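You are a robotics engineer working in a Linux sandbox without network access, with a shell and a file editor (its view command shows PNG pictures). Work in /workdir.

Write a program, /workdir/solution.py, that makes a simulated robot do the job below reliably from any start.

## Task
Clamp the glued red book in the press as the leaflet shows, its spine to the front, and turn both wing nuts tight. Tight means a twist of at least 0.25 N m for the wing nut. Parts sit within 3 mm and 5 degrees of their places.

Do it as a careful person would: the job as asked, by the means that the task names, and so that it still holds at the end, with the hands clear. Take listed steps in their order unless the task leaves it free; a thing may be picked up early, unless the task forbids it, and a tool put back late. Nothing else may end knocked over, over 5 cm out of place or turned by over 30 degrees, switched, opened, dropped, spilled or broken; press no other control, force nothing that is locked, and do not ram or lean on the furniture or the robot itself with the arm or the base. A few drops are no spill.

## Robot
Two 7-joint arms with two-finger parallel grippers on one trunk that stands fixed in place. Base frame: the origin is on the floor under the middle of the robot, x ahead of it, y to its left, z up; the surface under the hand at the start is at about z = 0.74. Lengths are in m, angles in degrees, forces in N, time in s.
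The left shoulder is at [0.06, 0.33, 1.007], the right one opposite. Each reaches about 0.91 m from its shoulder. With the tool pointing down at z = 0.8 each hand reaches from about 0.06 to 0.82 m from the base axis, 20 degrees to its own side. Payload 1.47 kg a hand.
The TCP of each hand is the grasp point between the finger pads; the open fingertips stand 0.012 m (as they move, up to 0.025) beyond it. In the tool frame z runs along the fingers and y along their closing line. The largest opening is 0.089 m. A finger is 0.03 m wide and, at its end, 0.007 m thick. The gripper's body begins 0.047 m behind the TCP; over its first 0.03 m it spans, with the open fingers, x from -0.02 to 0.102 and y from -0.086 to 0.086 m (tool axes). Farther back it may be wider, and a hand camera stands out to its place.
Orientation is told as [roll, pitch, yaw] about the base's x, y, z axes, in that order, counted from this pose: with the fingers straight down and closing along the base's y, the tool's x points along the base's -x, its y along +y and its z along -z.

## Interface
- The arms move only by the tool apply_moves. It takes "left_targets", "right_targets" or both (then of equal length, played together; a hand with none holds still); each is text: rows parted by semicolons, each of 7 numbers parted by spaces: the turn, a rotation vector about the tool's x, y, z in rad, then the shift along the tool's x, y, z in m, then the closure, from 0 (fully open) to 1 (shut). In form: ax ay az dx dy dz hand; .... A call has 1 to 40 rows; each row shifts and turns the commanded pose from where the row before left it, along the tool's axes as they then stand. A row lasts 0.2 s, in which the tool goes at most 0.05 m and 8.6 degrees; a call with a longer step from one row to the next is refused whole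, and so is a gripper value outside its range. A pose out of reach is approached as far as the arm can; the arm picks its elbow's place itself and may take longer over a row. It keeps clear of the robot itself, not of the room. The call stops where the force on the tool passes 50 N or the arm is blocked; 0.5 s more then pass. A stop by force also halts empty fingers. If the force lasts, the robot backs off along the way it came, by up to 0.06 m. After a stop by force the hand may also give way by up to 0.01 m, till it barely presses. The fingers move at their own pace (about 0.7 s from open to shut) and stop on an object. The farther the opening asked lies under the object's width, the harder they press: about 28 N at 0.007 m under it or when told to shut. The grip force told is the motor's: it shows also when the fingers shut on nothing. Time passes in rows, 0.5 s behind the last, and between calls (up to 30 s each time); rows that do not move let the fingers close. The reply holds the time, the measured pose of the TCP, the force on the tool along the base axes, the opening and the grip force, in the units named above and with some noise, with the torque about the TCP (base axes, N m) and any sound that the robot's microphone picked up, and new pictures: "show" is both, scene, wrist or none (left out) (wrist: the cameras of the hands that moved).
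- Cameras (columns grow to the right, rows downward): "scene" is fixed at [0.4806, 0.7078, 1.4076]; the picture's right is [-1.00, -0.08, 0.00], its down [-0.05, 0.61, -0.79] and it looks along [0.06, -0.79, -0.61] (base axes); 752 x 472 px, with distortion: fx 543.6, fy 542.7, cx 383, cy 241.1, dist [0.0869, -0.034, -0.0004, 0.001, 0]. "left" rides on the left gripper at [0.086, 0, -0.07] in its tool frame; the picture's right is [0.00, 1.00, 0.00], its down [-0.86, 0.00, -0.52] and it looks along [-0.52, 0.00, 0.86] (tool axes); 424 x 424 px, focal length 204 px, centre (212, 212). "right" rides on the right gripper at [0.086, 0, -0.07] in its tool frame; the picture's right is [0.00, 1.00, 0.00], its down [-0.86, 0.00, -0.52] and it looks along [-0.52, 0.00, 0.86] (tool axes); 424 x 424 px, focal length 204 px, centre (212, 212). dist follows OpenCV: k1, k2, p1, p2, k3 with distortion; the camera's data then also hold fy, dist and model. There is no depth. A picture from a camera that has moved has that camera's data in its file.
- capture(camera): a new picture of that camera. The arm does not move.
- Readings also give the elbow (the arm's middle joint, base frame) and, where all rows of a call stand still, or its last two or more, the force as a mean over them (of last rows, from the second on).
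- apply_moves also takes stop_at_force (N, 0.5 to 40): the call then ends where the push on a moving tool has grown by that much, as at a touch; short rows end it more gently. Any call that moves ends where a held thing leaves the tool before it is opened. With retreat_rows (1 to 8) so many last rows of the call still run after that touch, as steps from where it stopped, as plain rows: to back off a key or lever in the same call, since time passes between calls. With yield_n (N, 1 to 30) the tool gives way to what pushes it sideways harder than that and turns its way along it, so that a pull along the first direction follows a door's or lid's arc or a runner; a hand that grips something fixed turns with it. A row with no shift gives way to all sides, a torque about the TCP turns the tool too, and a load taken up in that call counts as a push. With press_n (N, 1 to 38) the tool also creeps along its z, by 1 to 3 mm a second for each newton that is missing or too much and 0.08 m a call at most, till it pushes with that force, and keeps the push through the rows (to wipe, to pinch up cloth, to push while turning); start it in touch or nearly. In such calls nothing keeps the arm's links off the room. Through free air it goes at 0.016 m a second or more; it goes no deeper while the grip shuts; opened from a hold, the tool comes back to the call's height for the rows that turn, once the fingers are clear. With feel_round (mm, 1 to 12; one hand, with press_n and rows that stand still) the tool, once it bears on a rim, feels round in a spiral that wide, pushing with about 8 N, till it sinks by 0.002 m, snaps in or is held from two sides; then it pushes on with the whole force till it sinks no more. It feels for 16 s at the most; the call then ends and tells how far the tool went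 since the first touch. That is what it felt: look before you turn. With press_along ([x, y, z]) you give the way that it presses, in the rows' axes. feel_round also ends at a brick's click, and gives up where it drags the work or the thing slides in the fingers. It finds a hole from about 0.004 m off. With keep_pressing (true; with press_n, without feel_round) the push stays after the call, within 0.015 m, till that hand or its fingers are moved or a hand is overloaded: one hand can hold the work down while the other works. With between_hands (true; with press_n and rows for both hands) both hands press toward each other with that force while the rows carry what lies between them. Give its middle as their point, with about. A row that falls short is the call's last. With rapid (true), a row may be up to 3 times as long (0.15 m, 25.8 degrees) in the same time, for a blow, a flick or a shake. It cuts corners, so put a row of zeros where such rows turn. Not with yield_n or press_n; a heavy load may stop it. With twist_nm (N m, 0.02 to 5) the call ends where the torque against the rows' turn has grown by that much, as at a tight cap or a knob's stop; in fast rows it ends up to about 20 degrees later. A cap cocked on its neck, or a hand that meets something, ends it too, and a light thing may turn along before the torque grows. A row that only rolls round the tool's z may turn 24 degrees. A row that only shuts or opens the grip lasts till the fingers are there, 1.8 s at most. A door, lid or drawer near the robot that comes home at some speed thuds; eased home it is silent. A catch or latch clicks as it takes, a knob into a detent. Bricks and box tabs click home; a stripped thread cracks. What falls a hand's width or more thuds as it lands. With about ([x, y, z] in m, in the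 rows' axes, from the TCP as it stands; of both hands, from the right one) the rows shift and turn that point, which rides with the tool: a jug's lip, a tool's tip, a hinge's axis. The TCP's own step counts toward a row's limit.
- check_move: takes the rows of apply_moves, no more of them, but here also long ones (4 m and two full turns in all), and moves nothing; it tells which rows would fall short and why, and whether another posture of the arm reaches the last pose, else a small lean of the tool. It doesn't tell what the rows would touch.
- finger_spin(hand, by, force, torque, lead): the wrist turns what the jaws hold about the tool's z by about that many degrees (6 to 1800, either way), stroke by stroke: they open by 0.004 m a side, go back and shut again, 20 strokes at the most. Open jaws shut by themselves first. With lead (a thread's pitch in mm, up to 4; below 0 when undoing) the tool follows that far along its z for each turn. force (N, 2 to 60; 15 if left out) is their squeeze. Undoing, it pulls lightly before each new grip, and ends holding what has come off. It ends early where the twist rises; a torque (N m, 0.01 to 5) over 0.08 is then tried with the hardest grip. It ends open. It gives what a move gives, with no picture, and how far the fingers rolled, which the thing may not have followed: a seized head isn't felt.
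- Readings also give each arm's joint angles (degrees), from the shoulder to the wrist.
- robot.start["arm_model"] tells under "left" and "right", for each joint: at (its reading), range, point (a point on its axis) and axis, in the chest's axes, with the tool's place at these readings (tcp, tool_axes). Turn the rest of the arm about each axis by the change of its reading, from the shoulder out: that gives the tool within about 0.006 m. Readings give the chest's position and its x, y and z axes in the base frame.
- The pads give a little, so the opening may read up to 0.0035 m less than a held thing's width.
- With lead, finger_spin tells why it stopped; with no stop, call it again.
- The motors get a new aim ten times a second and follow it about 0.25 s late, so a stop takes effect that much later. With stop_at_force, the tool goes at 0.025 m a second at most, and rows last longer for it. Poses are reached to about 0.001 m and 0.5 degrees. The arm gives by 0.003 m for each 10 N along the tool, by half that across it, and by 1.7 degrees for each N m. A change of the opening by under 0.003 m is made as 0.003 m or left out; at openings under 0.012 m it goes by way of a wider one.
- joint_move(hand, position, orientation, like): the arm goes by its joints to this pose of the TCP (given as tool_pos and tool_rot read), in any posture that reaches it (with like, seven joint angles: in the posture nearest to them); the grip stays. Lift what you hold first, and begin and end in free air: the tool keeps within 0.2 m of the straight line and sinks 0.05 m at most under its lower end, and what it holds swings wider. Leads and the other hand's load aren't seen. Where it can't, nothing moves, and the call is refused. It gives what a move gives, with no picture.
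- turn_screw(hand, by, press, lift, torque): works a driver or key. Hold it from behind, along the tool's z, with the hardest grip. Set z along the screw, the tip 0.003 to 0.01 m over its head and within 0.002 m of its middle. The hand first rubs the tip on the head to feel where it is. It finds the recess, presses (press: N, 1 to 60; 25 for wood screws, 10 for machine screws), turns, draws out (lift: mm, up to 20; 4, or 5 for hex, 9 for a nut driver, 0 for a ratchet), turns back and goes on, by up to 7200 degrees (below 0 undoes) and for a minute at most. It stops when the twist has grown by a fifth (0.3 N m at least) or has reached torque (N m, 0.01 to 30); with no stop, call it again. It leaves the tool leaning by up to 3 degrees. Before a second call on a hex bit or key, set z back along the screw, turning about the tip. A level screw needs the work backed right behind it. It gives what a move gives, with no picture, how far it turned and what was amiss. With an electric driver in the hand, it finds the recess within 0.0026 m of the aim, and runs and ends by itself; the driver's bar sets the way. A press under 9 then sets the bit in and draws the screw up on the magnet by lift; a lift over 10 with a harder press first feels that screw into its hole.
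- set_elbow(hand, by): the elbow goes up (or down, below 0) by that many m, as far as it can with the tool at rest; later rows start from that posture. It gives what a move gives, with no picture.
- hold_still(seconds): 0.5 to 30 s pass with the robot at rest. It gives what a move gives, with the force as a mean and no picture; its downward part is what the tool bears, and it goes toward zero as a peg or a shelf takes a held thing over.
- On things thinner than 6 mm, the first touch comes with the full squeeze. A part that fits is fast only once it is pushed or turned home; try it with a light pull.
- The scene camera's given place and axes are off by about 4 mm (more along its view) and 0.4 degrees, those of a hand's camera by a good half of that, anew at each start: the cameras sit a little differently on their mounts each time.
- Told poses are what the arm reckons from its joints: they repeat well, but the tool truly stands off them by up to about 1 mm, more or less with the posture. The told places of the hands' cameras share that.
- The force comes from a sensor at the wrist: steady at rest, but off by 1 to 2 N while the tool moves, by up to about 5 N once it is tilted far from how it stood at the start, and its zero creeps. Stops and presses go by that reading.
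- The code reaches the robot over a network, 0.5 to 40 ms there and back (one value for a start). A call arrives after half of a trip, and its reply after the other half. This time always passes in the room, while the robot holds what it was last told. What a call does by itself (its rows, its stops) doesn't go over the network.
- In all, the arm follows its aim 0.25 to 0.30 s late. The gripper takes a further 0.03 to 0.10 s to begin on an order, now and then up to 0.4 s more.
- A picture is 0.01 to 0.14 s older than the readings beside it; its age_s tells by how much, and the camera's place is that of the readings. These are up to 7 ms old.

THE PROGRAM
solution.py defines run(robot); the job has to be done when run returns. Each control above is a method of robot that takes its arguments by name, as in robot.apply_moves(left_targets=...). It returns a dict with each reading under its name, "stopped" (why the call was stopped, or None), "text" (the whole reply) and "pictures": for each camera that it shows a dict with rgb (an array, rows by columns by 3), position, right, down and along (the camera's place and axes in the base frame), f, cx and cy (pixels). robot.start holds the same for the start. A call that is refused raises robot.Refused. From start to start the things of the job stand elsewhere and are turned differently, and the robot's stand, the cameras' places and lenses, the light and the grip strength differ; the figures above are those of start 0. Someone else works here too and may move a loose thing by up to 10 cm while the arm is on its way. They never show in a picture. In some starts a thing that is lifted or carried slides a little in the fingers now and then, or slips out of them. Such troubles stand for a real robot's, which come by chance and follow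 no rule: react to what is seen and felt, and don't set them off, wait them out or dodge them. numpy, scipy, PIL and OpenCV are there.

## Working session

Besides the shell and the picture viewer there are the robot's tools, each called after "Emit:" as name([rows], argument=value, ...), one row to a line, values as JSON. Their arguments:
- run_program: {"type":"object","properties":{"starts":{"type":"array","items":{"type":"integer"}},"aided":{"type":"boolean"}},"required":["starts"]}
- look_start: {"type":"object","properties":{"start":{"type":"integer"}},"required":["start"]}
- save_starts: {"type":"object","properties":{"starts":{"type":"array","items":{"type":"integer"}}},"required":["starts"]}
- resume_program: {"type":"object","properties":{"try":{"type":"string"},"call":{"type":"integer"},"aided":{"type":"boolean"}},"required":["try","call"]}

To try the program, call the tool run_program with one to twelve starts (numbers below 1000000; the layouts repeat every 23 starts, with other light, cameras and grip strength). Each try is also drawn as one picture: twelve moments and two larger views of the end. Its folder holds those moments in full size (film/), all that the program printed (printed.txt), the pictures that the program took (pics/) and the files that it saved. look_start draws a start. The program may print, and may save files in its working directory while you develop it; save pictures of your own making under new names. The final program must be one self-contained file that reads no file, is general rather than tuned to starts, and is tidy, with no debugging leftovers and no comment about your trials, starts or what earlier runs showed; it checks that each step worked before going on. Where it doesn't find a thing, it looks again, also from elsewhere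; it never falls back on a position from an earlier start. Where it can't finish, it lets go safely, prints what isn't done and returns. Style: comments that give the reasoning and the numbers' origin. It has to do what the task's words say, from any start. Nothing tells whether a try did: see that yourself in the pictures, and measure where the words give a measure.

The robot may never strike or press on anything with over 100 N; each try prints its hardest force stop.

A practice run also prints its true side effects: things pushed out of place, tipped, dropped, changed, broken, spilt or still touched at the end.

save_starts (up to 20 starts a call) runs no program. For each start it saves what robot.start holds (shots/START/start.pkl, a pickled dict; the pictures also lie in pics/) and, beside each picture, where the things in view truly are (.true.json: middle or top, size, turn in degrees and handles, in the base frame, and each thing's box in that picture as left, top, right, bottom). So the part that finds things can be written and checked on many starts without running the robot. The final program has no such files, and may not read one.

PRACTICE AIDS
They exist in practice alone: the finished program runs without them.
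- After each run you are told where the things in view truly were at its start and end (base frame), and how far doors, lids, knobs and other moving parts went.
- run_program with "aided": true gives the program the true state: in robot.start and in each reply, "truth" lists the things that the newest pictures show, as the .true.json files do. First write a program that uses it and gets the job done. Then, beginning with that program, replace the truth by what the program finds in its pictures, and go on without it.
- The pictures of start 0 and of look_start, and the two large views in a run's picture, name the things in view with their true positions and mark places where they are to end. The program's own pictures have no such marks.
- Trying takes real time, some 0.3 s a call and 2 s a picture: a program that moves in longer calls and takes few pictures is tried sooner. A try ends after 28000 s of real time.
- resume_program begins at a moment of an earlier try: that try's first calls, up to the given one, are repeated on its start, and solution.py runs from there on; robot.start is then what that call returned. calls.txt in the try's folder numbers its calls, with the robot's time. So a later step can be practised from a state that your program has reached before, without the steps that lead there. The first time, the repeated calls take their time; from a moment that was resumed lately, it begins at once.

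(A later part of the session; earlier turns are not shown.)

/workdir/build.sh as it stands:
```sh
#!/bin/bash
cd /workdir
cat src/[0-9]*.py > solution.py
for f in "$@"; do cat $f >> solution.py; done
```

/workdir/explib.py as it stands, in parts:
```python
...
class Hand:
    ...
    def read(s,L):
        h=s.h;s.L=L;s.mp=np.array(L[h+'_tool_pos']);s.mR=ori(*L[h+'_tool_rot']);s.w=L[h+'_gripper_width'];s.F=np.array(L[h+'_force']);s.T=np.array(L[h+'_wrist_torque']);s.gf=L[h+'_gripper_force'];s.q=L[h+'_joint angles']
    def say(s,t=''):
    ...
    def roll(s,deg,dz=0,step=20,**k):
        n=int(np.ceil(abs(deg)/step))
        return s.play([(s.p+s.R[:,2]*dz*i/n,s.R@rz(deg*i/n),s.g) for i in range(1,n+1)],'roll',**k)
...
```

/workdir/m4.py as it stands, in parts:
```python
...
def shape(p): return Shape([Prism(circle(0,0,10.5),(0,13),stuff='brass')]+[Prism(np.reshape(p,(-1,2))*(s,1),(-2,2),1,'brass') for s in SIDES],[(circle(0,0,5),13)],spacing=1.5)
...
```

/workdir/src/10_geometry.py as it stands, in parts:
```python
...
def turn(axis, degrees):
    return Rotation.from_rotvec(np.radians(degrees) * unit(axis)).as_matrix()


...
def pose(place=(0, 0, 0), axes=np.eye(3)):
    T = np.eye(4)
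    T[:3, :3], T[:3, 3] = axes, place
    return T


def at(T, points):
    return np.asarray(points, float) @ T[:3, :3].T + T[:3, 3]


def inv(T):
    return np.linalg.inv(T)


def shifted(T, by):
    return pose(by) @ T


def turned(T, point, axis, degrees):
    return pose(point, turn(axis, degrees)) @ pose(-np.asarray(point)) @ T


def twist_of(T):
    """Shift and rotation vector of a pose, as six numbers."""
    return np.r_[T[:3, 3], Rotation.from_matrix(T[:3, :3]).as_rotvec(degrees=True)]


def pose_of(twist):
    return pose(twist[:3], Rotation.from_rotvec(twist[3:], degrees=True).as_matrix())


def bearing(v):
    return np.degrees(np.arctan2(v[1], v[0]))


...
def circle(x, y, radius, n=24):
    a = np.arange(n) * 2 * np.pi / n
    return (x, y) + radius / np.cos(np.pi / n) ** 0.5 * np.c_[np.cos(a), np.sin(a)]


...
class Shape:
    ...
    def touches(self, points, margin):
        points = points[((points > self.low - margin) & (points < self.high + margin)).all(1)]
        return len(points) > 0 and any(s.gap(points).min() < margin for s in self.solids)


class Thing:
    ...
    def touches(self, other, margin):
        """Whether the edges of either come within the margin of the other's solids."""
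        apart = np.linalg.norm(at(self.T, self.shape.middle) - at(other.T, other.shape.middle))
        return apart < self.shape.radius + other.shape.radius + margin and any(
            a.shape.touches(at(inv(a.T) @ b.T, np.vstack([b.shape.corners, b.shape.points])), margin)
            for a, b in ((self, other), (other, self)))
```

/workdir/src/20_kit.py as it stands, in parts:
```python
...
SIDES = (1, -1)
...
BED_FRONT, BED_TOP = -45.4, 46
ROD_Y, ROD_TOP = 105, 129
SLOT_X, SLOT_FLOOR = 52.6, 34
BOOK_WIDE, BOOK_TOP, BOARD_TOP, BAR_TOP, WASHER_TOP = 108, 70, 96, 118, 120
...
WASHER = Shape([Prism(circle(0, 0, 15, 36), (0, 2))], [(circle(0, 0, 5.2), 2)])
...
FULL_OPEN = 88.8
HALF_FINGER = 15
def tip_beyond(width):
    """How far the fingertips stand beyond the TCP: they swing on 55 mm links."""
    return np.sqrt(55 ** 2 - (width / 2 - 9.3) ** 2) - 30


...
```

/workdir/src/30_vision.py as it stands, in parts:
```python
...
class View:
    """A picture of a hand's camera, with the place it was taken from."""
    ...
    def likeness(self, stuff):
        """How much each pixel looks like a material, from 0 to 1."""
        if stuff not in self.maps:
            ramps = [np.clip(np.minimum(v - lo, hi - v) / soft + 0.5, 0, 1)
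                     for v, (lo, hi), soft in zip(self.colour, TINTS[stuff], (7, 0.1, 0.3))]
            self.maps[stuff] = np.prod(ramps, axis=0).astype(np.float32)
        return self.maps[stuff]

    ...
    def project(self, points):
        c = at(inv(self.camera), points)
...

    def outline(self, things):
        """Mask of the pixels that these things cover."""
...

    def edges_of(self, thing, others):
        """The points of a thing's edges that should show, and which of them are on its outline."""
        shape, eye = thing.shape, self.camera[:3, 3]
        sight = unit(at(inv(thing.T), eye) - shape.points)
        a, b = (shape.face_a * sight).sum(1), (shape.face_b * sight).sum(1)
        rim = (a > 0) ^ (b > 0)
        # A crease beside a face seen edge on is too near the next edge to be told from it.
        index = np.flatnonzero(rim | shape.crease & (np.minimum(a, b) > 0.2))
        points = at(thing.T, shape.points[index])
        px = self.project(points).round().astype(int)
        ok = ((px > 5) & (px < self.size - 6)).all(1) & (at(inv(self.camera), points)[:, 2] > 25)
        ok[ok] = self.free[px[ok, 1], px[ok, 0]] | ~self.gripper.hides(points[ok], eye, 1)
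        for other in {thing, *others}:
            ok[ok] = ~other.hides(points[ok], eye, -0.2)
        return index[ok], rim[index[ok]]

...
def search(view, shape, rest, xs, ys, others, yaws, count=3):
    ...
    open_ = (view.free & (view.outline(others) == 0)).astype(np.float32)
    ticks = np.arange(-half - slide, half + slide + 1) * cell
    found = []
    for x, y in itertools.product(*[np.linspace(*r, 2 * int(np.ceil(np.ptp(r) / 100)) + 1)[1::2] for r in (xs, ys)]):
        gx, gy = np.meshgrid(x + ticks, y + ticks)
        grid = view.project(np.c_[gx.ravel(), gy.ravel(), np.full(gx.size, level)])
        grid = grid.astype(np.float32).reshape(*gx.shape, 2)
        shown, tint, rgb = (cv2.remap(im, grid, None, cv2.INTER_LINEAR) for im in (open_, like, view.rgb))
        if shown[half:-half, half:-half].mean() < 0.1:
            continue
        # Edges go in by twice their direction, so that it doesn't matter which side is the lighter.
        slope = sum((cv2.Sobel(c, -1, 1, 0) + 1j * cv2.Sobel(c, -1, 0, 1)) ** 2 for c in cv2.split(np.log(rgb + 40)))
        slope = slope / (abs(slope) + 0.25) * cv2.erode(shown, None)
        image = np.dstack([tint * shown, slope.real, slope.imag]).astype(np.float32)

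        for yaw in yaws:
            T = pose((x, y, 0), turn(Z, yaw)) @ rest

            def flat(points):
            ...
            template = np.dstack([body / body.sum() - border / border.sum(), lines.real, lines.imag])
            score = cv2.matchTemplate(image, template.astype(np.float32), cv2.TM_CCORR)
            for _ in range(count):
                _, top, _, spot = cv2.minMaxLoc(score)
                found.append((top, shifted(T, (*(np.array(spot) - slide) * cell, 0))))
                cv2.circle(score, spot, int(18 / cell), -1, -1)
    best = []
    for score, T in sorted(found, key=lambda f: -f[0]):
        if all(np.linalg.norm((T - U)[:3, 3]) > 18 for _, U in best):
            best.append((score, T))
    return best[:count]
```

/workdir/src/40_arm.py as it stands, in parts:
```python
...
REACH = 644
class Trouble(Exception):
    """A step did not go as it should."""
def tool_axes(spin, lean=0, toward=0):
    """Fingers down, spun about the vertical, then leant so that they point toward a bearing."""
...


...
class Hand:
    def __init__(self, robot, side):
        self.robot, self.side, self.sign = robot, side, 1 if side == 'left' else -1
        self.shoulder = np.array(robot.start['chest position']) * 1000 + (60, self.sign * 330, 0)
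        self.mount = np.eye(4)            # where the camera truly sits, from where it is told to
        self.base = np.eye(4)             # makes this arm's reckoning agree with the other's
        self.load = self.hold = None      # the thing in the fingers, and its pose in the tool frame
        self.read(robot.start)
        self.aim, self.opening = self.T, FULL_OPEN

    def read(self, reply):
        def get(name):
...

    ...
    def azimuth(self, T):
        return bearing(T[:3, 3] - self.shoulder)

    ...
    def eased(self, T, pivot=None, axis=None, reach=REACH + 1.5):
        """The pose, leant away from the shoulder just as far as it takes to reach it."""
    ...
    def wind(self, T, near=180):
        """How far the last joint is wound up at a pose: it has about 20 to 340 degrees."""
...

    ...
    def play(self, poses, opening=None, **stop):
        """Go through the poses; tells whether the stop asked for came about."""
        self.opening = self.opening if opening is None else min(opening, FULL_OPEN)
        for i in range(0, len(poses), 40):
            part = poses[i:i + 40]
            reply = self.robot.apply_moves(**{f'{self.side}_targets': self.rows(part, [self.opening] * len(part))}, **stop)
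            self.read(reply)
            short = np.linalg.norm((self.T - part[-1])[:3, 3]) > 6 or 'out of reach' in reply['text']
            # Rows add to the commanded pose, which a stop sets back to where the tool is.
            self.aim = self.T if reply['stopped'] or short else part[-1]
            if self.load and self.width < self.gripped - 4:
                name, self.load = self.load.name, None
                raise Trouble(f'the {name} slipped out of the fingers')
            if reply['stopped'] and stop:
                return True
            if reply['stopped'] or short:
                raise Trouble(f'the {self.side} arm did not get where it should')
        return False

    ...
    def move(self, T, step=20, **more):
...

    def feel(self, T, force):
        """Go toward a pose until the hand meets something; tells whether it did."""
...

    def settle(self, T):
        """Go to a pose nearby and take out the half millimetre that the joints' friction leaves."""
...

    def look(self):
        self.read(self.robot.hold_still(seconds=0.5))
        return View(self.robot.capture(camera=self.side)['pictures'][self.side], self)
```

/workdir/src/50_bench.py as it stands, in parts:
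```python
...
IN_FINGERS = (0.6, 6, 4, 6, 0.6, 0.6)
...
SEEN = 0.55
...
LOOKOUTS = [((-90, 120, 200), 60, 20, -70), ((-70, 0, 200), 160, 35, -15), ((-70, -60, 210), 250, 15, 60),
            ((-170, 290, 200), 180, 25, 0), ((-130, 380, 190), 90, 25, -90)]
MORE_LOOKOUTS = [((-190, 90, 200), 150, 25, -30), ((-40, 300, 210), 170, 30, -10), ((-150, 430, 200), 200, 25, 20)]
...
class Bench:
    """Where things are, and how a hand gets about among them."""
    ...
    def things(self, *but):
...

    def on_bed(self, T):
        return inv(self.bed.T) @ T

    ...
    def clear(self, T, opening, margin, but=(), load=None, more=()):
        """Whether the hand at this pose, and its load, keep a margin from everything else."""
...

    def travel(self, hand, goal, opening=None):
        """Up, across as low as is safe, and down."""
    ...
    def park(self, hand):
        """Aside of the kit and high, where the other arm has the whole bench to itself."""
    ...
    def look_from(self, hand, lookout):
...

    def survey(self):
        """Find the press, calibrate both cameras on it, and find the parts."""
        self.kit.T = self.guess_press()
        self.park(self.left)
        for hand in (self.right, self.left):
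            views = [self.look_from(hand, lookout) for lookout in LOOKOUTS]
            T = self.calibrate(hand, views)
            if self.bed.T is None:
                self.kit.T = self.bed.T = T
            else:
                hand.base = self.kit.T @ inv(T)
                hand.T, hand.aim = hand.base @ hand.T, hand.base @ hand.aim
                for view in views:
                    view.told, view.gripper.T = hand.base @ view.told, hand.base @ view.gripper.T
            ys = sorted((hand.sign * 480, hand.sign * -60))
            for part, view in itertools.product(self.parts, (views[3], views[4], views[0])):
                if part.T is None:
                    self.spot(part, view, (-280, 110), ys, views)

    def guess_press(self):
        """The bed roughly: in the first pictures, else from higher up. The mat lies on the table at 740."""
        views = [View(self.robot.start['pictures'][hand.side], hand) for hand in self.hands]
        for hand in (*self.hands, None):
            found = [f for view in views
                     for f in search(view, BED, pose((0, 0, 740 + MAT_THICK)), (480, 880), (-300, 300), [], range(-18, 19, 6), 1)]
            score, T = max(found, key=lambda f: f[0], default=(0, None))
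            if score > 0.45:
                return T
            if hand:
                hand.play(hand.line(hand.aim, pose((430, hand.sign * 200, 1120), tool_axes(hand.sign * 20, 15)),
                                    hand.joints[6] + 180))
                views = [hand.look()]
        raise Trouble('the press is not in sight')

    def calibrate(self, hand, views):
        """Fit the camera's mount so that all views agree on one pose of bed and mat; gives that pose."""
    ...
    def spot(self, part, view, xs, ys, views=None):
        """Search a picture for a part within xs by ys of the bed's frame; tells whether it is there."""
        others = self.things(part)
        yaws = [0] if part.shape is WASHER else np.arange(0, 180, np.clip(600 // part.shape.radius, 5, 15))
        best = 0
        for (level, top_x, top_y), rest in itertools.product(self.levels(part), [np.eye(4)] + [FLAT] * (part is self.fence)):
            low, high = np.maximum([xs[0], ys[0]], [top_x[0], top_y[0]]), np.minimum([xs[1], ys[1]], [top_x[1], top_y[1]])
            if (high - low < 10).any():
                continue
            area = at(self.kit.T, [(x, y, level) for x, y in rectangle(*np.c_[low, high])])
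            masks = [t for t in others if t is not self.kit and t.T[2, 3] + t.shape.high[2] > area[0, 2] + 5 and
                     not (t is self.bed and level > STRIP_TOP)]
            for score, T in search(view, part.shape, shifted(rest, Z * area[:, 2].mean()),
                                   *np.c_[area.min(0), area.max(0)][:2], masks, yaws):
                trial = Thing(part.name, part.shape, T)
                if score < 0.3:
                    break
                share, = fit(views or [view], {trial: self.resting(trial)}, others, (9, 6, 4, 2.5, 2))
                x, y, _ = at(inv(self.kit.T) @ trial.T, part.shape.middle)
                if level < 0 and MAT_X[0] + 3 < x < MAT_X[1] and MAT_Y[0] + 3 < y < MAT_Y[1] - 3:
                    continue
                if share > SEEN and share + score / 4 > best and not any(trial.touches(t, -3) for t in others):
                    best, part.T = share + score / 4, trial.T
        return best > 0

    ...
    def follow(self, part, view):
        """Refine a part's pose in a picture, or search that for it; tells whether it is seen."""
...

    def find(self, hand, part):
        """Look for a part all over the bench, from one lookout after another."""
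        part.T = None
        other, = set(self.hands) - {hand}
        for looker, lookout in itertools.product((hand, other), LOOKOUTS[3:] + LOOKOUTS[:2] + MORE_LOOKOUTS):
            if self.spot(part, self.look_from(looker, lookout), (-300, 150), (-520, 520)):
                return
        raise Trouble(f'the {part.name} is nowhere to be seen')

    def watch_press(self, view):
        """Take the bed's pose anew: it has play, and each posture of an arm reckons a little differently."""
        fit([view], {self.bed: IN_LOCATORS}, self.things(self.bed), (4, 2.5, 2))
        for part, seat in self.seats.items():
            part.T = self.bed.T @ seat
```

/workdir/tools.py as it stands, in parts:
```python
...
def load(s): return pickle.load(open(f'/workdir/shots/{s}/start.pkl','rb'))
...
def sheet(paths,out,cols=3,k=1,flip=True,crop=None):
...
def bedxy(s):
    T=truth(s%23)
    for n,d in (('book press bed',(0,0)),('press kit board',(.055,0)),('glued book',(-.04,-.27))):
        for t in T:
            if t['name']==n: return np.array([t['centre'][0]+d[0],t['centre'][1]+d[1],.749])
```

```bash
cd /workdir && cat seq1.py seq3.py seq5.py; cat runs/020_start5/printed.txt | head -40
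```

```text
def run(robot):
    L=Hand(robot,'left');A=Hand(robot,'right')
    B=np.array([.636,.015,.749]);m=1e-3
    def at(x,y,z): return B+np.array([x,y,z])*m
    def tcp(P,R,w): return P-R[:,2]*tip(w)
    A.go([.40,-.33,1.0],ori(0,0,-30))
    # fence
    R=ori(0,0,90)
    L.go(tcp(at(-178,270,70),R,.008),R,g=G(.035))
    L.trim(tcp(at(-178,270,19),R,.008));L.grip(1)
    L.by([0,0,.14]);L.go(tcp(at(51.6,0,160),R,.008));L.trim(tcp(at(51.6,0,19+46+4),R,.008));L.cap(name='fence strip')
    L.by([0,0,-.025],step=.002,stop_at_force=4);L.cap(name='fence strip')
    L.grip(G(.03));L.by([0,0,.04]);L.by([-.03,0,.07]);L.cap(name='fence strip')
    # book
    L.go(tcp(at(39,270,160),R,.024),R,g=G(.05));L.trim(tcp(at(39,270,86),R,.024));L.grip(1)
    L.by([0,0,.06]);L.cap(name='glued book')
    b=13
    R2=ry(-(90-b))@R
    def hold(x,z):  # lower fore edge of the book at x, z
        return tcp(at(x,0,z)-R2[:,2]*.086+ry(b)@np.array([0,0,.012]),R2,.024)
    L.by([0,0,.10])
    L.go(hold(30,150)+[0,.27,0],R2);L.go(hold(30,150));L.cap(name='glued book')
    L.go(hold(30,52));L.by([0,0,-.012],step=.002,stop_at_force=3);L.cap(name='glued book');L.cap('scene')
    for w in (.035,.05,.068): L.grip(G(w))
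    L.cap(name='glued book');L.cap('scene')
    L.by([-.04,0,0]);L.by([0,0,.1])
    R=ori(0,0,0)
    L.go(tcp(at(-110,0,120),R,.0888),R,g=0);L.cap(name='glued book')
    L.go(tcp(at(-103,0,50),R,.0888));L.by([.04,0,0],step=.004,stop_at_force=4);L.cap(name='glued book')
    L.by([-.01,0,0]);L.by([0,0,.12]);L.cap(name='glued book')
    # board
    R=ori(0,0,73)
    L.go(tcp(at(-57,324,140),R,.035),R,g=G(.06));L.trim(tcp(at(-57,324,13),R,.035));L.grip(1)
    L.by([0,0,.15]);R=ori(0,0,90)
    L.go(tcp(at(0,0,163),R,.035),R);L.trim(tcp(at(0,0,13+70+4),R,.035));L.cap(name='pressing board')
    L.by([0,0,-.012],step=.002,stop_at_force=4);L.grip(G(.05));L.by([0,0,.08]);L.cap(name='pressing board')
    L.go([.40,.33,1.0],ori(0,0,30))
    # bar
    R=ori(0,0,-90)
    A.go(tcp(at(29,-280,120),R,.038),R,g=G(.06));A.trim(tcp(at(29,-280,4),R,.038));A.grip(1)
    A.by([0,0,.15]);A.go(tcp(at(0,0,154),R,.038));A.trim(tcp(at(0,0,4+129+3),R,.038));A.cap(name='cross bar')
    A.by([0,0,-.045],step=.002,stop_at_force=4);A.cap(name='cross bar')
    A.go(still=3,press_n=6);A.go(still=3,press_n=8,feel_round=2);A.by([0,0,-.045],step=.004,stop_at_force=8);A.cap(name='cross bar')
    A.grip(G(.055));A.by([0,0,.06]);A.cap(name='cross bar')
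    A.go(at(-20,0,200),ori(0,0,0),g=0);A.cap()
def run(robot):
    A=Hand(robot,'right');A.quiet=True
    B=np.array([.635,.015,.749]);m=1e-3
    def at(x,y,z): return B+np.array([x,y,z])*m
    def tcp(P,R,w,q=(-.010,0,-.005)): return P-R@(np.array(q)+[0,0,tip(w)])
    A.by([0,0,.03]);A.grip(G(.03))
    for lean in (20,40):
        R=leaned(0,lean,-180)
        if lean==20: turnto(A,tcp(at(-150,-280,160),R,.03),0,lean,-180,-332)
        A.go(tcp(at(-150,-280,14),R,.03),R);A.by([0,0,-.015],step=.001,stop_at_force=2)
        print('lean',lean,'pad point over mat',(A.mp-tcp(at(0,0,0),A.mR,A.w))[2]);A.by([0,0,.03])
    A.go(tcp(at(-57,-320,40),R,.03),R,g=G(.045));A.cap();A.trim(tcp(at(-57,-320,9),R,.03));A.grip(1);A.say('washer');A.cap(name='washer')
    A.by([0,0,.15]);A.cap(name='washer')
    R=leaned(38,40,38-180);rod=at(0,104.5,129)
    A.go(tcp(rod+[-.028,-.022,.03],R,.03),R);A.go(tcp(rod+[-.028,-.022,.012],R,.03),R);A.cap(name='washer')
    A.trim(tcp(rod+[0,0,.004],R,.03));A.cap(name='washer')
    A.by([0,0,-.015],step=.002,stop_at_force=3);A.say('down');A.cap(name='washer')
    A.grip(G(.042));A.by([0,0,.05]);A.cap(name='washer')
    # nut at .482,-.362 wings along 73
    R=leaned(73,40,73-180)
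    A.go(tcp(at(-153,-377,200),R,.021),R,g=G(.04));A.go(tcp(at(-153,-377,50),R,.021));A.cap()
    A.trim(tcp(at(-153,-377,8.5),R,.021));A.grip(1);A.say('nut')
    A.by([0,0,.18]);A.cap(name='wing nut');R=leaned(50,40,50-180)
    A.go(tcp(rod+[-.025,-.03,.045],R,.021),R);A.go(tcp(rod+[-.025,-.03,.02],R,.021),R);A.cap(name='wing nut')
    A.trim(tcp(rod+[0,0,.0085+.003],R,.021),R);A.cap(name='wing nut')
    A.by([0,0,-.012],step=.001,stop_at_force=2);A.say('touch');A.cap(name='wing nut')
    P=A.mp-tcp(0*rod,A.mR,.021);print(P-rod)
    A.play([(tcp(P-[0,0,.0008],leaned(a,40,a-180),.021),leaned(a,40,a-180),1) for a in range(47,-5,-3)]);A.say('start')
    A.grip(G(.035));A.by([0,0,.05]);A.cap(name='wing nut');A.by([0,0,.002])
def run(robot):
    A=Hand(robot,'right');A.quiet=True;L=Hand(robot,'left');L.quiet=True
    B=np.array([.635,.015,.749]);m=1e-3
    def at(x,y,z): return B+np.array([x,y,z])*m
    def tcp(P,R,w,q=(-.010,0,-.005)): return P-R@(np.array(q)+[0,0,tip(w)])
    for i in range(2):
        A.roll(-180);A.grip(G(.028));A.roll(180,dz=.00075);A.say('stroke');A.grip(G(.066))
    A.by([0,0,.05]);A.cap(name='wing nut');A.grip(G(.045))
    R=leaned(0,40,-180)
    turnto(A,tcp(at(-57,-320,180),R,.03),0,40,-180,-260)
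    A.trim(tcp(at(-57,-320,9),R,.03));A.grip(1)
    A.by([0,0,.17])
    R=leaned(38,40,38-180);rod=at(0,105,129)
    A.go(tcp(rod+[0,0,.04],R,.03),R)
    A.trim(tcp(rod+[0,0,.004],R,.03))
    A.by([0,0,-.015],step=.002,stop_at_force=3);A.say('down')
    A.grip(G(.042));A.by([0,0,.05]);A.cap(name='washer')
    R=leaned(73,40,73-180)
    A.go(tcp(at(-153,-377,200),R,.021),R,g=G(.04));A.go(tcp(at(-153,-377,50),R,.021))
    A.trim(tcp(at(-153,-377,8.5),R,.021));A.grip(1)
    A.by([0,0,.18]);R=leaned(50,40,50-180)
    A.go(tcp(rod+[0,0,.045],R,.021),R)
    A.trim(tcp(rod+[0,0,.0085+.003],R,.021),R)
    A.by([0,0,-.012],step=.001,stop_at_force=2);A.say('touch')
    P=A.mp-tcp(0*rod,A.mR,.021);print(P-rod)
    A.play([(tcp(P-[0,0,.0008],leaned(a,40,a-180),.021),leaned(a,40,a-180),1) for a in range(47,-1,-3)]);A.say('start')
    A.grip(G(.035));A.by([0,0,.05]);A.cap(name='wing nut');A.go([.45,-.3,1.05])
    z=.8765+.005+tip(.028)
    turnto(L,[.635,.12,z+.05],0,0,250,30);L.go([.635,.12,z],ori(0,0,250),g=G(.066));L.go(None,ori(0,0,190));L.grip(G(.028));L.go(None,ori(0,0,143))
    for i in range(10):
        L.grip(G(.066));L.roll(-180 if i==0 else -190);L.grip(G(.028));L.roll(180 if i==0 else 190,dz=.00075);L.say('stroke') if i>6 else 0
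    L.cap(name='wing nut');L.cap(name='cross bar');L.grip(G(.066));L.roll(-195)
right (380, -450, 1000) 90 [ 10.1 -29.7 -25.9 136.3 -13.   71.2 -98.4] -110
left [597. 229. 949.] 60 [ 117.2  -32.1 -102.6  111.3  -17.9   51.9 -100.5] -109
left [617. 109. 949.] 160 [ 156.4  -12.7 -135.1  122.6  -39.7   16.6   32.9] 2
left [617.  49. 959.] 250 [ 175.3  -46.3 -118.6   73.2  -53.7   88.6  124.6] 97
left [577. 379. 949.] 180 [ 85.9 -50.1 -80.2 127.8 -68.3  52.6  38.8] -5
left [577. 439. 919.] 90 [ 99.8 -76.9 -82.5  96.9 -52.4  87.6 -71. ] -102
left (380, 450, 1000) 90 [ 66.3 -69.  -54.4 131.7 -50.8  99.8 -61.7] -111
right [597. -11. 949.] 60 [  33.    20.7   -7.    98.3   21.5   48.4 -105.6] -89
right [617. 109. 949.] 160 [ 74.5  35.9 -41.   94.1  12.3  26.1  16.1] 18
right [617. 169. 959.] 250 [ 60.5  62.2 -45.5  36.3  26.1  76.  105.1] 110
right [ 577. -161.  949.] 180 [ 84.5   3.8 -65.1 127.2 -10.9  28.2  28.8] 18
right [ 577. -221.  919.] 90 [  43.    18.2  -44.9  110.    42.7   64.7 -112.2] -78
right (380, -450, 1000) 90 [ 27.9 -35.6 -39.4 135.5 -22.4  74.6 -89.5] -110
```

View /workdir/start0/pics/000_scene.png

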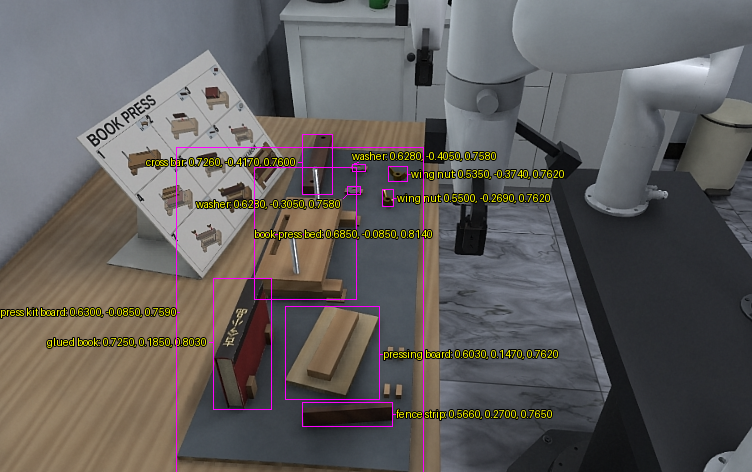

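```bash
cd /workdir && ./build.sh && cat > t3p.py <<'E'
import cProfile,pstats,sys
sys.argv=['t3','runs/020_start15']
cProfile.run(open('t3.py').read(),'/tmp/p')
pstats.Stats('/tmp/p').sort_stats('cumtime').print_stats(28)
E
python3 t3p.py | cut -c1-150
```

```text
start15  bo:0.6/-1 pr:0.3/0 cr:0.1/0 fe:364.7/0 wi:0.2/-1 wi:0.2/-1 wa:0.4/0 wa:0.4/0 73s
Mon Dec 28 08:52:43 2026    /tmp/p

         37479193 function calls (37464195 primitive calls) in 73.590 seconds

   Ordered by: cumulative time
   List reduced from 2306 to 28 due to restriction <28>

   ncalls  tottime  percall  cumtime  percall filename:lineno(function)
    385/1    0.004    0.000   73.591   73.591 {built-in method builtins.exec}
        1    0.001    0.001   72.928   72.928 /workdir/solution.py:647(survey)
       16    0.024    0.002   70.631    4.414 /workdir/solution.py:700(spot)
       65    2.111    0.032   60.819    0.936 /workdir/solution.py:366(search)
    17548   34.572    0.002   34.572    0.002 {matchTemplate}
    52370    0.425    0.000   17.578    0.000 {built-in method builtins.all}
  3409683    4.657    0.000   17.163    0.000 /workdir/solution.py:418(<genexpr>)
      149    0.290    0.002   11.869    0.080 /workdir/solution.py:323(fit)
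     3735    0.295    0.000    6.534    0.002 /workdir/solution.py:268(edges_of)
    21025    0.124    0.000    5.722    0.000 /workdir/solution.py:133(hides)
   130585    2.816    0.000    5.018    0.000 /workdir/solution.py:81(hides)
     3201    1.194    0.000    4.530    0.001 /workdir/solution.py:284(match)
   435291    3.920    0.000    3.920    0.000 {method 'reduce' of 'numpy.ufunc' objects}
     6272    0.013    0.000    2.352    0.000 /workdir/solution.py:303(profile)
  3364396    2.231    0.000    2.231    0.000 {method 'ravel' of 'numpy.ndarray' objects}
  3358635    2.160    0.000    2.160    0.000 {method 'dot' of 'numpy.ndarray' objects}
        2    0.000    0.000    2.112    1.056 /workdir/solution.py:681(calibrate)
     9092    1.618    0.000    1.618    0.000 {remap}
    10516    0.011    0.000    1.281    0.000 {method 'mean' of 'numpy.ndarray' objects}
    60972    0.806    0.000    1.138    0.000 /workdir/solution.py:395(flat)
    63866    0.068    0.000    1.079    0.000 /workdir/solution.py:31(inv)
   130944    0.055    0.000    1.029    0.000 {method 'max' of 'numpy.ndarray' objects}
   130888    0.054    0.000    1.027    0.000 {method 'min' of 'numpy.ndarray' objects}
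```

```bash
cd /workdir && python3 -c "
import tools,glob
tools.sheet(sorted(glob.glob('runs/020_start15/pics/*left.png'))[1:]+sorted(glob.glob('runs/020_start15/pics/*right.png'))[1:],'v/s.png',cols=5,k=.9)"
```

```text
(no output)
```

View /workdir/v/s.png

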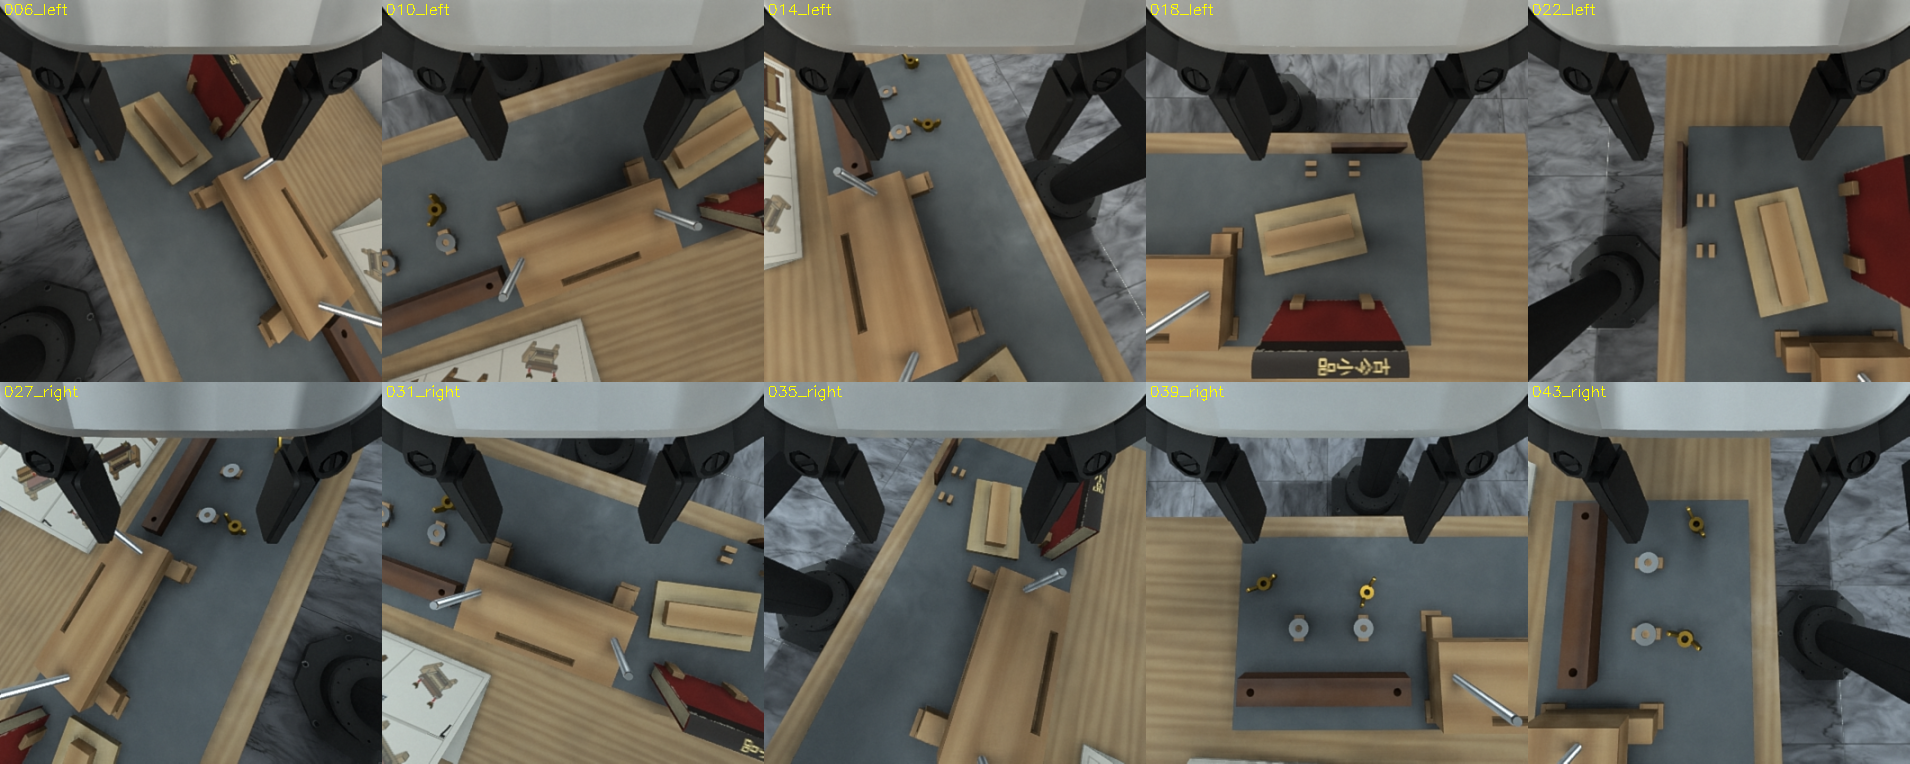

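```bash
cd /workdir && python3 - <<'E'
import re
p='src/30_vision.py';s=open(p).read()
s=s.replace("""        if shown[half:-half, half:-half].mean() < 0.1:
            continue
""","""        if (shown * (tint >= 0))[half:-half, half:-half].sum() < 10:
            continue
""")
s=s.replace("""        if all(np.linalg.norm((T - U)[:3, 3]) > 18 for _, U in best):
            best.append((score, T))
    return best[:count]""","""        if len(best) < count and all(np.linalg.norm((T - U)[:3, 3]) > 18 for _, U in best):
            best.append((score, T))
    return best""")
open(p,'w').write(s)
E
./build.sh; cat > t4.py <<'E'
from dev import *
import sys
old=Bench.spot
of=S.fit
def fit2(views,free,others,reaches=(6,4,2.5,2),hands=()):
    r=of(views,free,others,reaches,hands)
    t=list(free)[0]
    if t.name=='fence' and r[0]>.4:
        out=[]
        for v in views:
            m=(v.outline([t])>0)&v.free&(v.outline([o for o in others if o.name not in('mat','bed')])==0)
            out.append(round(float(v.likeness('walnut')[m].mean()),2) if m.sum()>20 else None)
        print(t.place,t.T[2,:3],r,out)
    return r
S.fit=fit2
sys.argv=['t3','runs/020_start15'];exec(open('t3.py').read())
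E
python3 t4.py
```

```text
[ 779.76 -238.71  752.15] [-1. -0.  0.] [np.float64(0.5182724252491694)] [0.0, 0.0, None, 0.0, 0.0]
[ 779.75 -217.69  752.14] [-1. -0.  0.] [np.float64(0.5121951219512195)] [0.0, 0.0, None, 0.0, 0.0]
[ 807.51 -296.8   743.14] [-1. -0. -0.] [np.float64(0.4251968503937008)] [0.0, None, None, 0.0, 0.0]
[476.16 394.54 748.37] [0. 0. 1.] [np.float64(0.7109004739336493)] [0.85, None, None, 0.83, 0.82]
[476.15 369.06 748.36] [0. 0. 1.] [np.float64(0.6160714285714286)] [0.37, None, None, 0.68, 0.68]
[476.12 413.18 748.38] [0. 0. 1.] [np.float64(0.6413043478260869)] [1.0, None, None, 0.83, 0.71]
[472.85 393.78 739.4 ] [-0. -0.  1.] [np.float64(0.9369369369369369)] [0.59, None, None, 0.86, 0.87]
[473.1  374.79 739.42] [ 0. -0.  1.] [np.float64(0.68)] [0.39, None, None, 0.75, 0.74]
[472.91 417.45 739.42] [0. 0. 1.] [np.float64(0.7074468085106383)] [0.82, None, None, 0.84, 0.74]
[445.59 394.35 743.47] [-1. -0.  0.] [np.float64(0.4009009009009009)] [0.12, None, None, 0.53, 0.43]
start15  bo:0.6/-1 pr:0.3/0 cr:0.1/0 fe:0.5/1 wi:0.2/-1 wi:0.2/-1 wa:0.4/0 wa:0.4/0 22s
```

```bash
cd /workdir && python3 - <<'E'
p='src/30_vision.py';s=open(p).read()
s=s.replace("""    def edges_of(self, thing, others):""","""    def has_colour_of(self, thing):
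        \"\"\"Whether the thing's material shows where it should; a washer only mirrors what is round it.\"\"\"
        stuff, covered = thing.shape.solids[0].stuff, (self.outline([thing]) > 0) & self.free
        return covered.any() and (stuff is None or self.likeness(stuff)[covered].mean() > 0.2)

    def edges_of(self, thing, others):""")
open(p,'w').write(s)

p='src/50_bench.py';s=open(p).read()
a=s.index("    def survey(self):");b=s.index("    def guess_press(self):")
s=s[:a]+'''    def survey(self):
        """Find the press, calibrate both cameras on it, and find the parts."""
        self.kit.T = self.guess_press()
        self.park(self.left)
        taken = {}
        for hand in (self.right, self.left):
            views = taken[hand] = [self.look_from(hand, lookout) for lookout in LOOKOUTS]
            T = self.calibrate(hand, views)
            if self.bed.T is None:
                self.kit.T = self.bed.T = T
            else:
                hand.base = self.kit.T @ inv(T)
                hand.T, hand.aim = hand.base @ hand.T, hand.base @ hand.aim
                for view in views:
                    view.told, view.gripper.T = hand.base @ view.told, hand.base @ view.gripper.T
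        for part in self.parts:
            hand = self.hand_for(part)
            ys = sorted((hand.sign * 480, hand.sign * -60))
            if not any(self.spot(part, taken[hand][i], (-280, 110), ys, taken[hand]) for i in (3, 4, 0, 1)):
                self.find(part)

'''+s[b:]
s=s.replace("""    def on_bed(self, T):""","""    def hand_for(self, part):
        \"\"\"The kit has fence, book and board on the left, the rest on the right.\"\"\"
        return self.left if part in (self.fence, self.book, self.board) else self.right

    def on_bed(self, T):""")
s=s.replace("""                if share > SEEN and share + score / 4 > best and not any(trial.touches(t, -3) for t in others):
""","""                if (share > SEEN and share + score / 4 > best and view.has_colour_of(trial) and
                        not any(trial.touches(t, -3) for t in others)):
""")
s=s.replace("""    def find(self, hand, part):""","""    def find(self, part):""").replace("""        other, = set(self.hands) - {hand}
        for looker, lookout in itertools.product((hand, other), LOOKOUTS[3:] + LOOKOUTS[:2] + MORE_LOOKOUTS):
            if self.spot(part, self.look_from(looker, lookout), (-300, 150), (-520, 520)):""","""        hands = sorted(self.hands, key=lambda hand: hand is not self.hand_for(part))
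        for hand, lookout in itertools.product(hands, LOOKOUTS[3:] + LOOKOUTS[:2] + MORE_LOOKOUTS):
            if self.spot(part, self.look_from(hand, lookout), (-300, 150), (-520, 520)):""")
open(p,'w').write(s)

p='src/40_arm.py';s=open(p).read()
s=s.replace("""        self.load = self.hold = None      # the thing in the fingers, and its pose in the tool frame
""","""        self.load = self.hold = None      # the thing in the fingers, and its pose in the tool frame
        self.gripped = 0                  # the opening at which the fingers met it
""")
s=s.replace("""                name, self.load = self.load.name, None
                raise Trouble(f'the {name} slipped out of the fingers')""","""                lost, self.load, lost.T = self.load, None, None
                raise Trouble(f'the {lost.name} slipped out of the fingers')""")
s=s.replace("""    def look(self):""","""    def roll(self, degrees, advance=0, **stop):
        \"\"\"Turn about the fingers' own axis, which may go in longer rows than other turns.\"\"\"
        shares = np.linspace(0, 1, int(abs(degrees) / 20) + 2)[1:]
        return self.play([self.aim @ pose(Z * advance * s, turn(Z, degrees * s)) for s in shares], **stop)

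    def look(self):""")
open(p,'w').write(s)
E
cat > src/60_job.py <<'E'


# ---------------------------------------------------------------------------- taking and placing

def pinch(width, corner, lean, toward):
    """The tool, camera on top, with the lowest corners of its fingers either side of a point."""
    axes = tool_axes(toward + 180, lean, toward)
    return pose(corner - axes @ (-HALF_FINGER, 0, tip_beyond(width)), axes)


def angle_between(A, B):
    return np.linalg.norm(twist_of(inv(A) @ B)[3:])


class Fitter(Bench):
    """Takes parts up and sets them down by sight and touch."""

    def holding(self, hand, part, T, grip, reach=REACH - 2):
        """The tool's pose for a part at T. Out of reach, a long part is pitched about its length."""
        return hand.eased(T @ grip, T[:3, 3], T[:3, 1] if part.shape.radius > 40 else None, reach)

    def plan(self, hand, part, width, grips, over, seat, pitch):
        """The best grip that can be taken where the part lies and brought to its seat, and an opening."""
        yaws = range(0, 360, 10) if part.shape is WASHER else (0,) if part is self.book else (0, 180)
        options = []
        for grip, cost in grips:
            there = self.holding(hand, part, over, grip)
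            pitched = angle_between(there, over @ grip)
            for yaw in yaws * (pitched <= pitch) if isinstance(yaws, tuple) else list(yaws) * int(pitched <= pitch):
                lying = part.T @ pose(axes=turn(Z, yaw))
                here = self.holding(hand, part, lying, grip)
                skew, wound = angle_between(here, lying @ grip), abs(hand.wind(here) - 180)
                if skew <= 15 and wound < 140:
                    options += [(cost + 2 * pitched + 3 * skew + wound / 40 + 60 / play, grip, lying, here,
                                 shifted(there, (seat - over)[:3, 3]), width + play) for play in (24, 10)]
        for _, grip, lying, here, there, opening in sorted(options, key=lambda o: o[0]):
            # The fingers come within 1.5 mm of what the part rests on, so the check is made a little higher.
            if (self.clear(shifted(here, Z * 2.5), opening, 3.5) and self.clear(shifted(here, Z * 2.5), width, 2, [part]) and
                    self.clear(shifted(there, Z * 2.5), width + 10, 2, [part])):
                part.T = lying
                return grip, opening
        raise Trouble(f'the {part.name} lies where the hand cannot take it')

    def take(self, hand, part, width, plan):
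        """Look at the part from above, go down round it, look again, and grip it."""
        for _ in range(5):
            if part.T is None:
                self.find(part)
            grip, opening = plan()
            planned = part.T

            def stayed():
                return (self.follow(part, hand.look()) and np.linalg.norm(part.place - planned[:3, 3]) < 5 and
                        angle_between(part.T, planned) < 12)

            self.travel(hand, shifted(self.holding(hand, part, part.T, grip), Z * 60), opening)
            if not stayed():
                continue
            if hand.move(self.holding(hand, part, part.T, grip), 5, stop_at_force=7) or not stayed():
                continue
            hand.settle(self.holding(hand, part, part.T, grip))
            hand.grip(0)
            if abs(hand.width - width) < 4:
                # The pads centre the part and square it; the other ways it stays as it lay.
                off = twist_of(inv(hand.T) @ part.T @ grip) * (1, 0, 1, 0, 1, 0)
                hand.load, hand.hold, hand.gripped = part, pose_of(off) @ inv(grip), hand.width
                self.origin = part.T
                return
            hand.grip(opening)
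        raise Trouble(f'the {part.name} could not be gripped')

    def watch_load(self, hand):
        """See the press and the load in one picture, so that the camera's errors cancel."""
        view, part = hand.look(), hand.load
        self.watch_press(view)
        share, = fit([view], {part: IN_FINGERS}, self.things())
        if share < SEEN:
            raise Trouble(f'the {part.name} is not where it should be in the fingers')
        hand.hold = inv(hand.T) @ part.T

    def present(self, hand, seat):
        """Carry the load to a pose in the bed's frame, and trim it by sight."""
        def goal():
            return self.holding(hand, hand.load, self.bed.T @ seat, inv(hand.hold))

        self.travel(hand, goal())
        for _ in range(3):
            self.watch_load(hand)
            if np.linalg.norm((goal() - hand.T)[:3, 3]) < 0.4 and angle_between(goal(), hand.T) < 0.4:
                break
            hand.settle(goal())

    def lower(self, hand, height, force=4):
        """Lower the load till it bears, at most to a little under a height; gives the height reached."""
        hand.feel(shifted(hand.aim, Z * (height - 3 - self.on_bed(hand.load.T)[2, 3])), force)
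        return self.on_bed(hand.load.T)[2, 3]

    def let_go(self, hand, rise=45):
        hand.load = None
        hand.grip(hand.width + 12)
        hand.move(shifted(hand.aim, Z * rise))

    def confirm(self, hand, part, seat):
        """See that a part sits at its place, well within the 3 mm and 5 degrees allowed."""
        view, part.T = hand.look(), self.bed.T @ seat
        self.watch_press(view)
        part.T = self.bed.T @ seat
        share, = fit([view], {part: (4, 4, 2, 1, 1, 4)}, self.things())
        off = twist_of(inv(seat) @ self.on_bed(part.T))
        if share < SEEN or np.linalg.norm(off[:3]) > 2.5 or np.linalg.norm(off[3:]) > 3:
            raise Trouble(f'the {part.name} is not at its place')
        self.seats[part] = self.on_bed(part.T)

    def bring_long(self, part, width, height, seat, lift, pitch):
        """Take fence, board or bar from its own end of the bench and hold it over its seat."""
        hand = self.hand_for(part)
        if not hand.load:
            grips = [(pinch(width, np.array([0, hand.sign * (offset + 15 * np.cos(np.radians(2 * lean))), height]),
                            lean, -hand.sign * 90), offset / 8 + abs(lean - 30) / 4)
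                     for lean in (30, 38, 45, 20, 10) for offset in (0, 20, 40, 60) if offset < part.shape.high[1] / 2]
            self.take(hand, part, width, lambda: self.plan(hand, part, width, grips, self.bed.T @ shifted(seat, Z * lift),
                                                           self.bed.T @ seat, pitch))
        self.present(hand, shifted(seat, Z * lift))
        return hand

    def bring_round(self, part, width, height, side, seat_height):
        """Take a washer or nut and hold it over a rod."""
        hand = self.hand_for(part)
        heading = hand.azimuth(self.bed.T @ pose((0, side * ROD_Y, 0))) - bearing(self.bed.T[:3, 0])
        over = pose((0, side * ROD_Y, ROD_TOP + 4), turn(Z, heading - 90))
        if not hand.load:
            grips = [(pinch(width, Z * height, lean, 90), abs(lean - 40) / 4) for lean in (40, 45, 50, 55, 35)]
            self.take(hand, part, width, lambda: self.plan(hand, part, width, grips, self.bed.T @ over,
                                                           self.bed.T @ shifted(over, Z * (seat_height - ROD_TOP - 4)), 0.1))
        self.present(hand, over @ pose((0, -35, 4)))
        hand.settle(self.holding(hand, part, self.bed.T @ over, inv(hand.hold)))
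        return hand, over


# ---------------------------------------------------------------------------- the leaflet's steps

class Job(Fitter):

    def fit_fence(self):
        seat = pose((SLOT_X, 0, SLOT_FLOOR))
        hand = self.bring_long(self.fence, 8, 15, seat, 12 + 6, 10)
        if self.lower(hand, SLOT_FLOOR) > BED_TOP - 3:
            raise Trouble('the fence missed its slot')
        self.let_go(hand)
        self.confirm(hand, self.fence, seat)

    def lay_book(self):
        hand, book = self.left, self.book
        seat = pose((SLOT_X - 4, 0, BED_TOP + 12), turn(Y, -90))
        grip = pinch(24, np.array([0, 15, 88]), 0, -90)
        edge = np.array([30, 0, BED_TOP])
        for slope in (15, 20, 25, 30, 35, 40):
            tilted = turned(shifted(seat, X * (30 - SLOT_X + 4)), edge, Y, slope)
            axes = (tilted @ grip)[:3, :3]

            def fingertip(opening, x, z):
                return self.bed.T @ pose((x, 0, z) - axes @ (0, -opening / 2 * np.sign(axes[2, 1]), tip_beyond(opening)), axes)

            low = BED_TOP - 3 - 13 * np.tan(np.radians(slope))
            if all(self.clear(fingertip(50, x, low), 50, 3, [book]) for x in (-62, -75, -90)):
                break
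        else:
            raise Trouble('there is no room for the hand in front of the press')
        if not hand.load:
            self.take(hand, book, 24, lambda: (grip, 48))
        self.present(hand, shifted(tilted, Z * 10))
        self.lower(hand, tilted[2, 3], 3)
        y = self.on_bed(hand.T)[1, 3]
        hand.load = None
        hand.grip(34)
        hand.move(shifted(fingertip(50, -62, low), Y * y), 3, opening=50)
        hand.move(fingertip(50, -90, low))
        hand.move(fingertip(0, -90, BED_TOP + 12), opening=0)
        hand.feel(fingertip(0, SLOT_X - 4 - BOOK_WIDE + 5, BED_TOP + 12), 4.5)
        hand.move(shifted(hand.aim, X * -15))
        self.travel(hand, self.bed.T @ pose((-20, 30, 170), tool_axes(120, 30, -60)), FULL_OPEN)
        self.confirm(hand, book, seat)

    def lay_board(self):
        seat = pose((0.5, 0, BOOK_TOP))
        hand = self.bring_long(self.board, 35.5, 12, seat, 8, 8)
        self.lower(hand, BOOK_TOP)
        self.let_go(hand)
        self.confirm(hand, self.board, seat)

    def fit_bar(self):
        seat = pose((0, 0, BOARD_TOP))
        hand = self.bring_long(self.bar, 38, 3, seat, ROD_TOP + 4 - BOARD_TOP, 2)
        self.lower(hand, BOARD_TOP)
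        self.let_go(hand)
        self.confirm(hand, self.bar, seat)

    def fit_washer(self, index):
        washer, side = self.washers[index], SIDES[index]
        hand, over = self.bring_round(washer, 30, -6.5, side, BAR_TOP + 6.5)
        if self.lower(hand, BAR_TOP + 6.5, 3) > ROD_TOP - 2.5:
            raise Trouble('the washer missed its rod')
        self.let_go(hand, 25)
        self.confirm(hand, washer, shifted(over, Z * (BAR_TOP - over[2, 3])))

    def start_nut(self, index):
        nut, side = self.nuts[index], SIDES[index]
        hand, over = self.bring_round(nut, 20.8, 1.5, side, ROD_TOP - 1.2)
        self.lower(hand, ROD_TOP - 1.2, 3)
        if not hand.feel(shifted(hand.aim, Z * 4), 3):
            raise Trouble('the nut did not catch the thread')
        self.let_go(hand, 35)
        self.confirm(hand, nut, shifted(over, Z * (ROD_TOP - 1.2 - over[2, 3])))


def run(robot):
    job = Job(robot)
    job.survey()
    steps = [job.fit_fence, job.lay_book, job.lay_board, job.fit_bar] + [
        functools.partial(step, i) for step in (job.fit_washer, job.start_nut) for i in (0, 1)]
    for step in steps:
        step()
E
cat > dbg.py <<'E'


# ======== DEBUG (not part of the final program)
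import sys, traceback, time, pickle
np.set_printoptions(suppress=True, precision=1, linewidth=200)
_L = open('log.txt', 'w'); _S = dict(n=0, job=None, truth={}, t=0)
def log(*a): print(*a, file=_L, flush=True)
def _where(skip=2):
    out = []; f = sys._getframe(skip)
    while f and f.f_code.co_name != 'run':
        if not f.f_code.co_name.startswith(('_', '<')): out.append(f.f_code.co_name)
        f = f.f_back
    return '/'.join(out[::-1])
class _Robot:
    def __init__(s, r): s.r = r; s.start = r.start; s.Refused = r.Refused
    def __getattr__(s, name):
        def call(**k):
            _S['n'] += 1
            r = getattr(s.r, name)(**k)
            if r.get('truth'): _S['truth'] = r['truth']
            if name in ('apply_moves', 'joint_move'):
                side = k.get('hand') or ('left' if 'left_targets' in k else 'right'); job = _S['job']
                p = np.array(r[side + '_tool_pos']) * 1000 - (job.kit.place if job and job.kit.T is not None else 0)
                extra = [l[:170] for l in r['text'].split('\n') if l and not l.startswith(('time_s', 'left_', 'right_', 'chest', 'left joints allow', 'right joints allow'))]
                log(f"{_S['n']:3d} {r['time_s']:5.0f}s {_where()[-42:]:42s} {side[0]} {p} w{r[side+'_gripper_width']*1000:.1f} F{np.array(r[side+'_force'])} Tz{r[side+'_wrist_torque'][2]:.2f} q{np.array(r[side+'_joint angles']).round().astype(int)}", *extra)
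            return r
        return call
_init = Bench.__init__
def _i(s, r): _S['job'] = s; _init(s, r)
Bench.__init__ = _i
_look = Hand.look
def _lk(s):
    v = _look(s); v.n = _S['n']; v.truth = _S['truth']; return v
Hand.look = _lk
_vi = View.__init__
def _v(s, p, h): _vi(s, p, h); s.raw = p['rgb']; s.n = 0; s.truth = []
View.__init__ = _v
_NAMES = {'fence': 'fence strip', 'book': 'glued book', 'bed': 'book press bed'}
def _overlay(v, things, name):
    k = 2; im = cv2.resize(v.raw, None, fx=k, fy=k, interpolation=cv2.INTER_CUBIC)
    for t in things:
        i, _ = v.edges_of(t, things)
        for u in v.project(at(t.T, t.shape.points[i])): cv2.circle(im, tuple(((u + .5) * k - .5).round().astype(int)), 1, (0, 255, 0), -1)
    cv2.imwrite(name, im[::-1, ::-1, ::-1], [cv2.IMWRITE_JPEG_QUALITY, 88])
_fit = fit
def fit(views, free, others, reaches=(6, 4, 2.5, 2), hands=()):
    before = [t.T for t in free]; r = _fit(views, free, others, reaches, hands); w = _where(); job = _S['job']
    if 'spot' not in w and job.bed.T is not None:
        for t, T0, sh in zip(free, before, r):
            mid = at(t.T, t.shape.middle); tr = [u for u in views[0].truth or [] if u['name'] == _NAMES.get(t.name, t.name)]
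            u = min(tr, key=lambda u: np.linalg.norm(np.array(u['centre']) * 1000 - mid), default=None)
            log(f"    fit@{views[0].n} {w[-24:]} {t.name} share {sh:.2f} moved {twist_of(inv(T0) @ t.T)} onbed {twist_of(inv(job.bed.T) @ t.T)}",
                f"est-true {mid - np.array(u['centre']) * 1000} tilt {u.get('tilt')} yaw {u.get('yaw')}" if u else '')
        if len(views) == 1 and 'watch_press' not in w: _overlay(views[0], list({*free, *others}), f'o{views[0].n:03d}.jpg')
    return r
_ti = Trouble.__init__
def _t(s, *a): _ti(s, *a); log('!!! TROUBLE', _where(), *a)
Trouble.__init__ = _t
_run = run
def run(robot):
    t0 = time.process_time()
    try: _run(_Robot(robot))
    except Exception: log(traceback.format_exc()); print(traceback.format_exc()[-300:])
    log('cpu', time.process_time() - t0)
E
python3 - <<'E'
p='/workdir/src/60_job.py';s=open(p).read()
s=s.replace("yaws = range(0, 360, 10) if part.shape is WASHER else (0,) if part is self.book else (0, 180)","yaws = range(0, 360, 10 if part.shape is WASHER else 180)")
s=s.replace("for yaw in yaws * (pitched <= pitch) if isinstance(yaws, tuple) else list(yaws) * int(pitched <= pitch):","for yaw in yaws if pitched <= pitch else ():")
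open(p,'w').write(s)
E
./build.sh dbg.py; python3 -c "import solution"; rm -f log.txt
```

```text
(no output)
```

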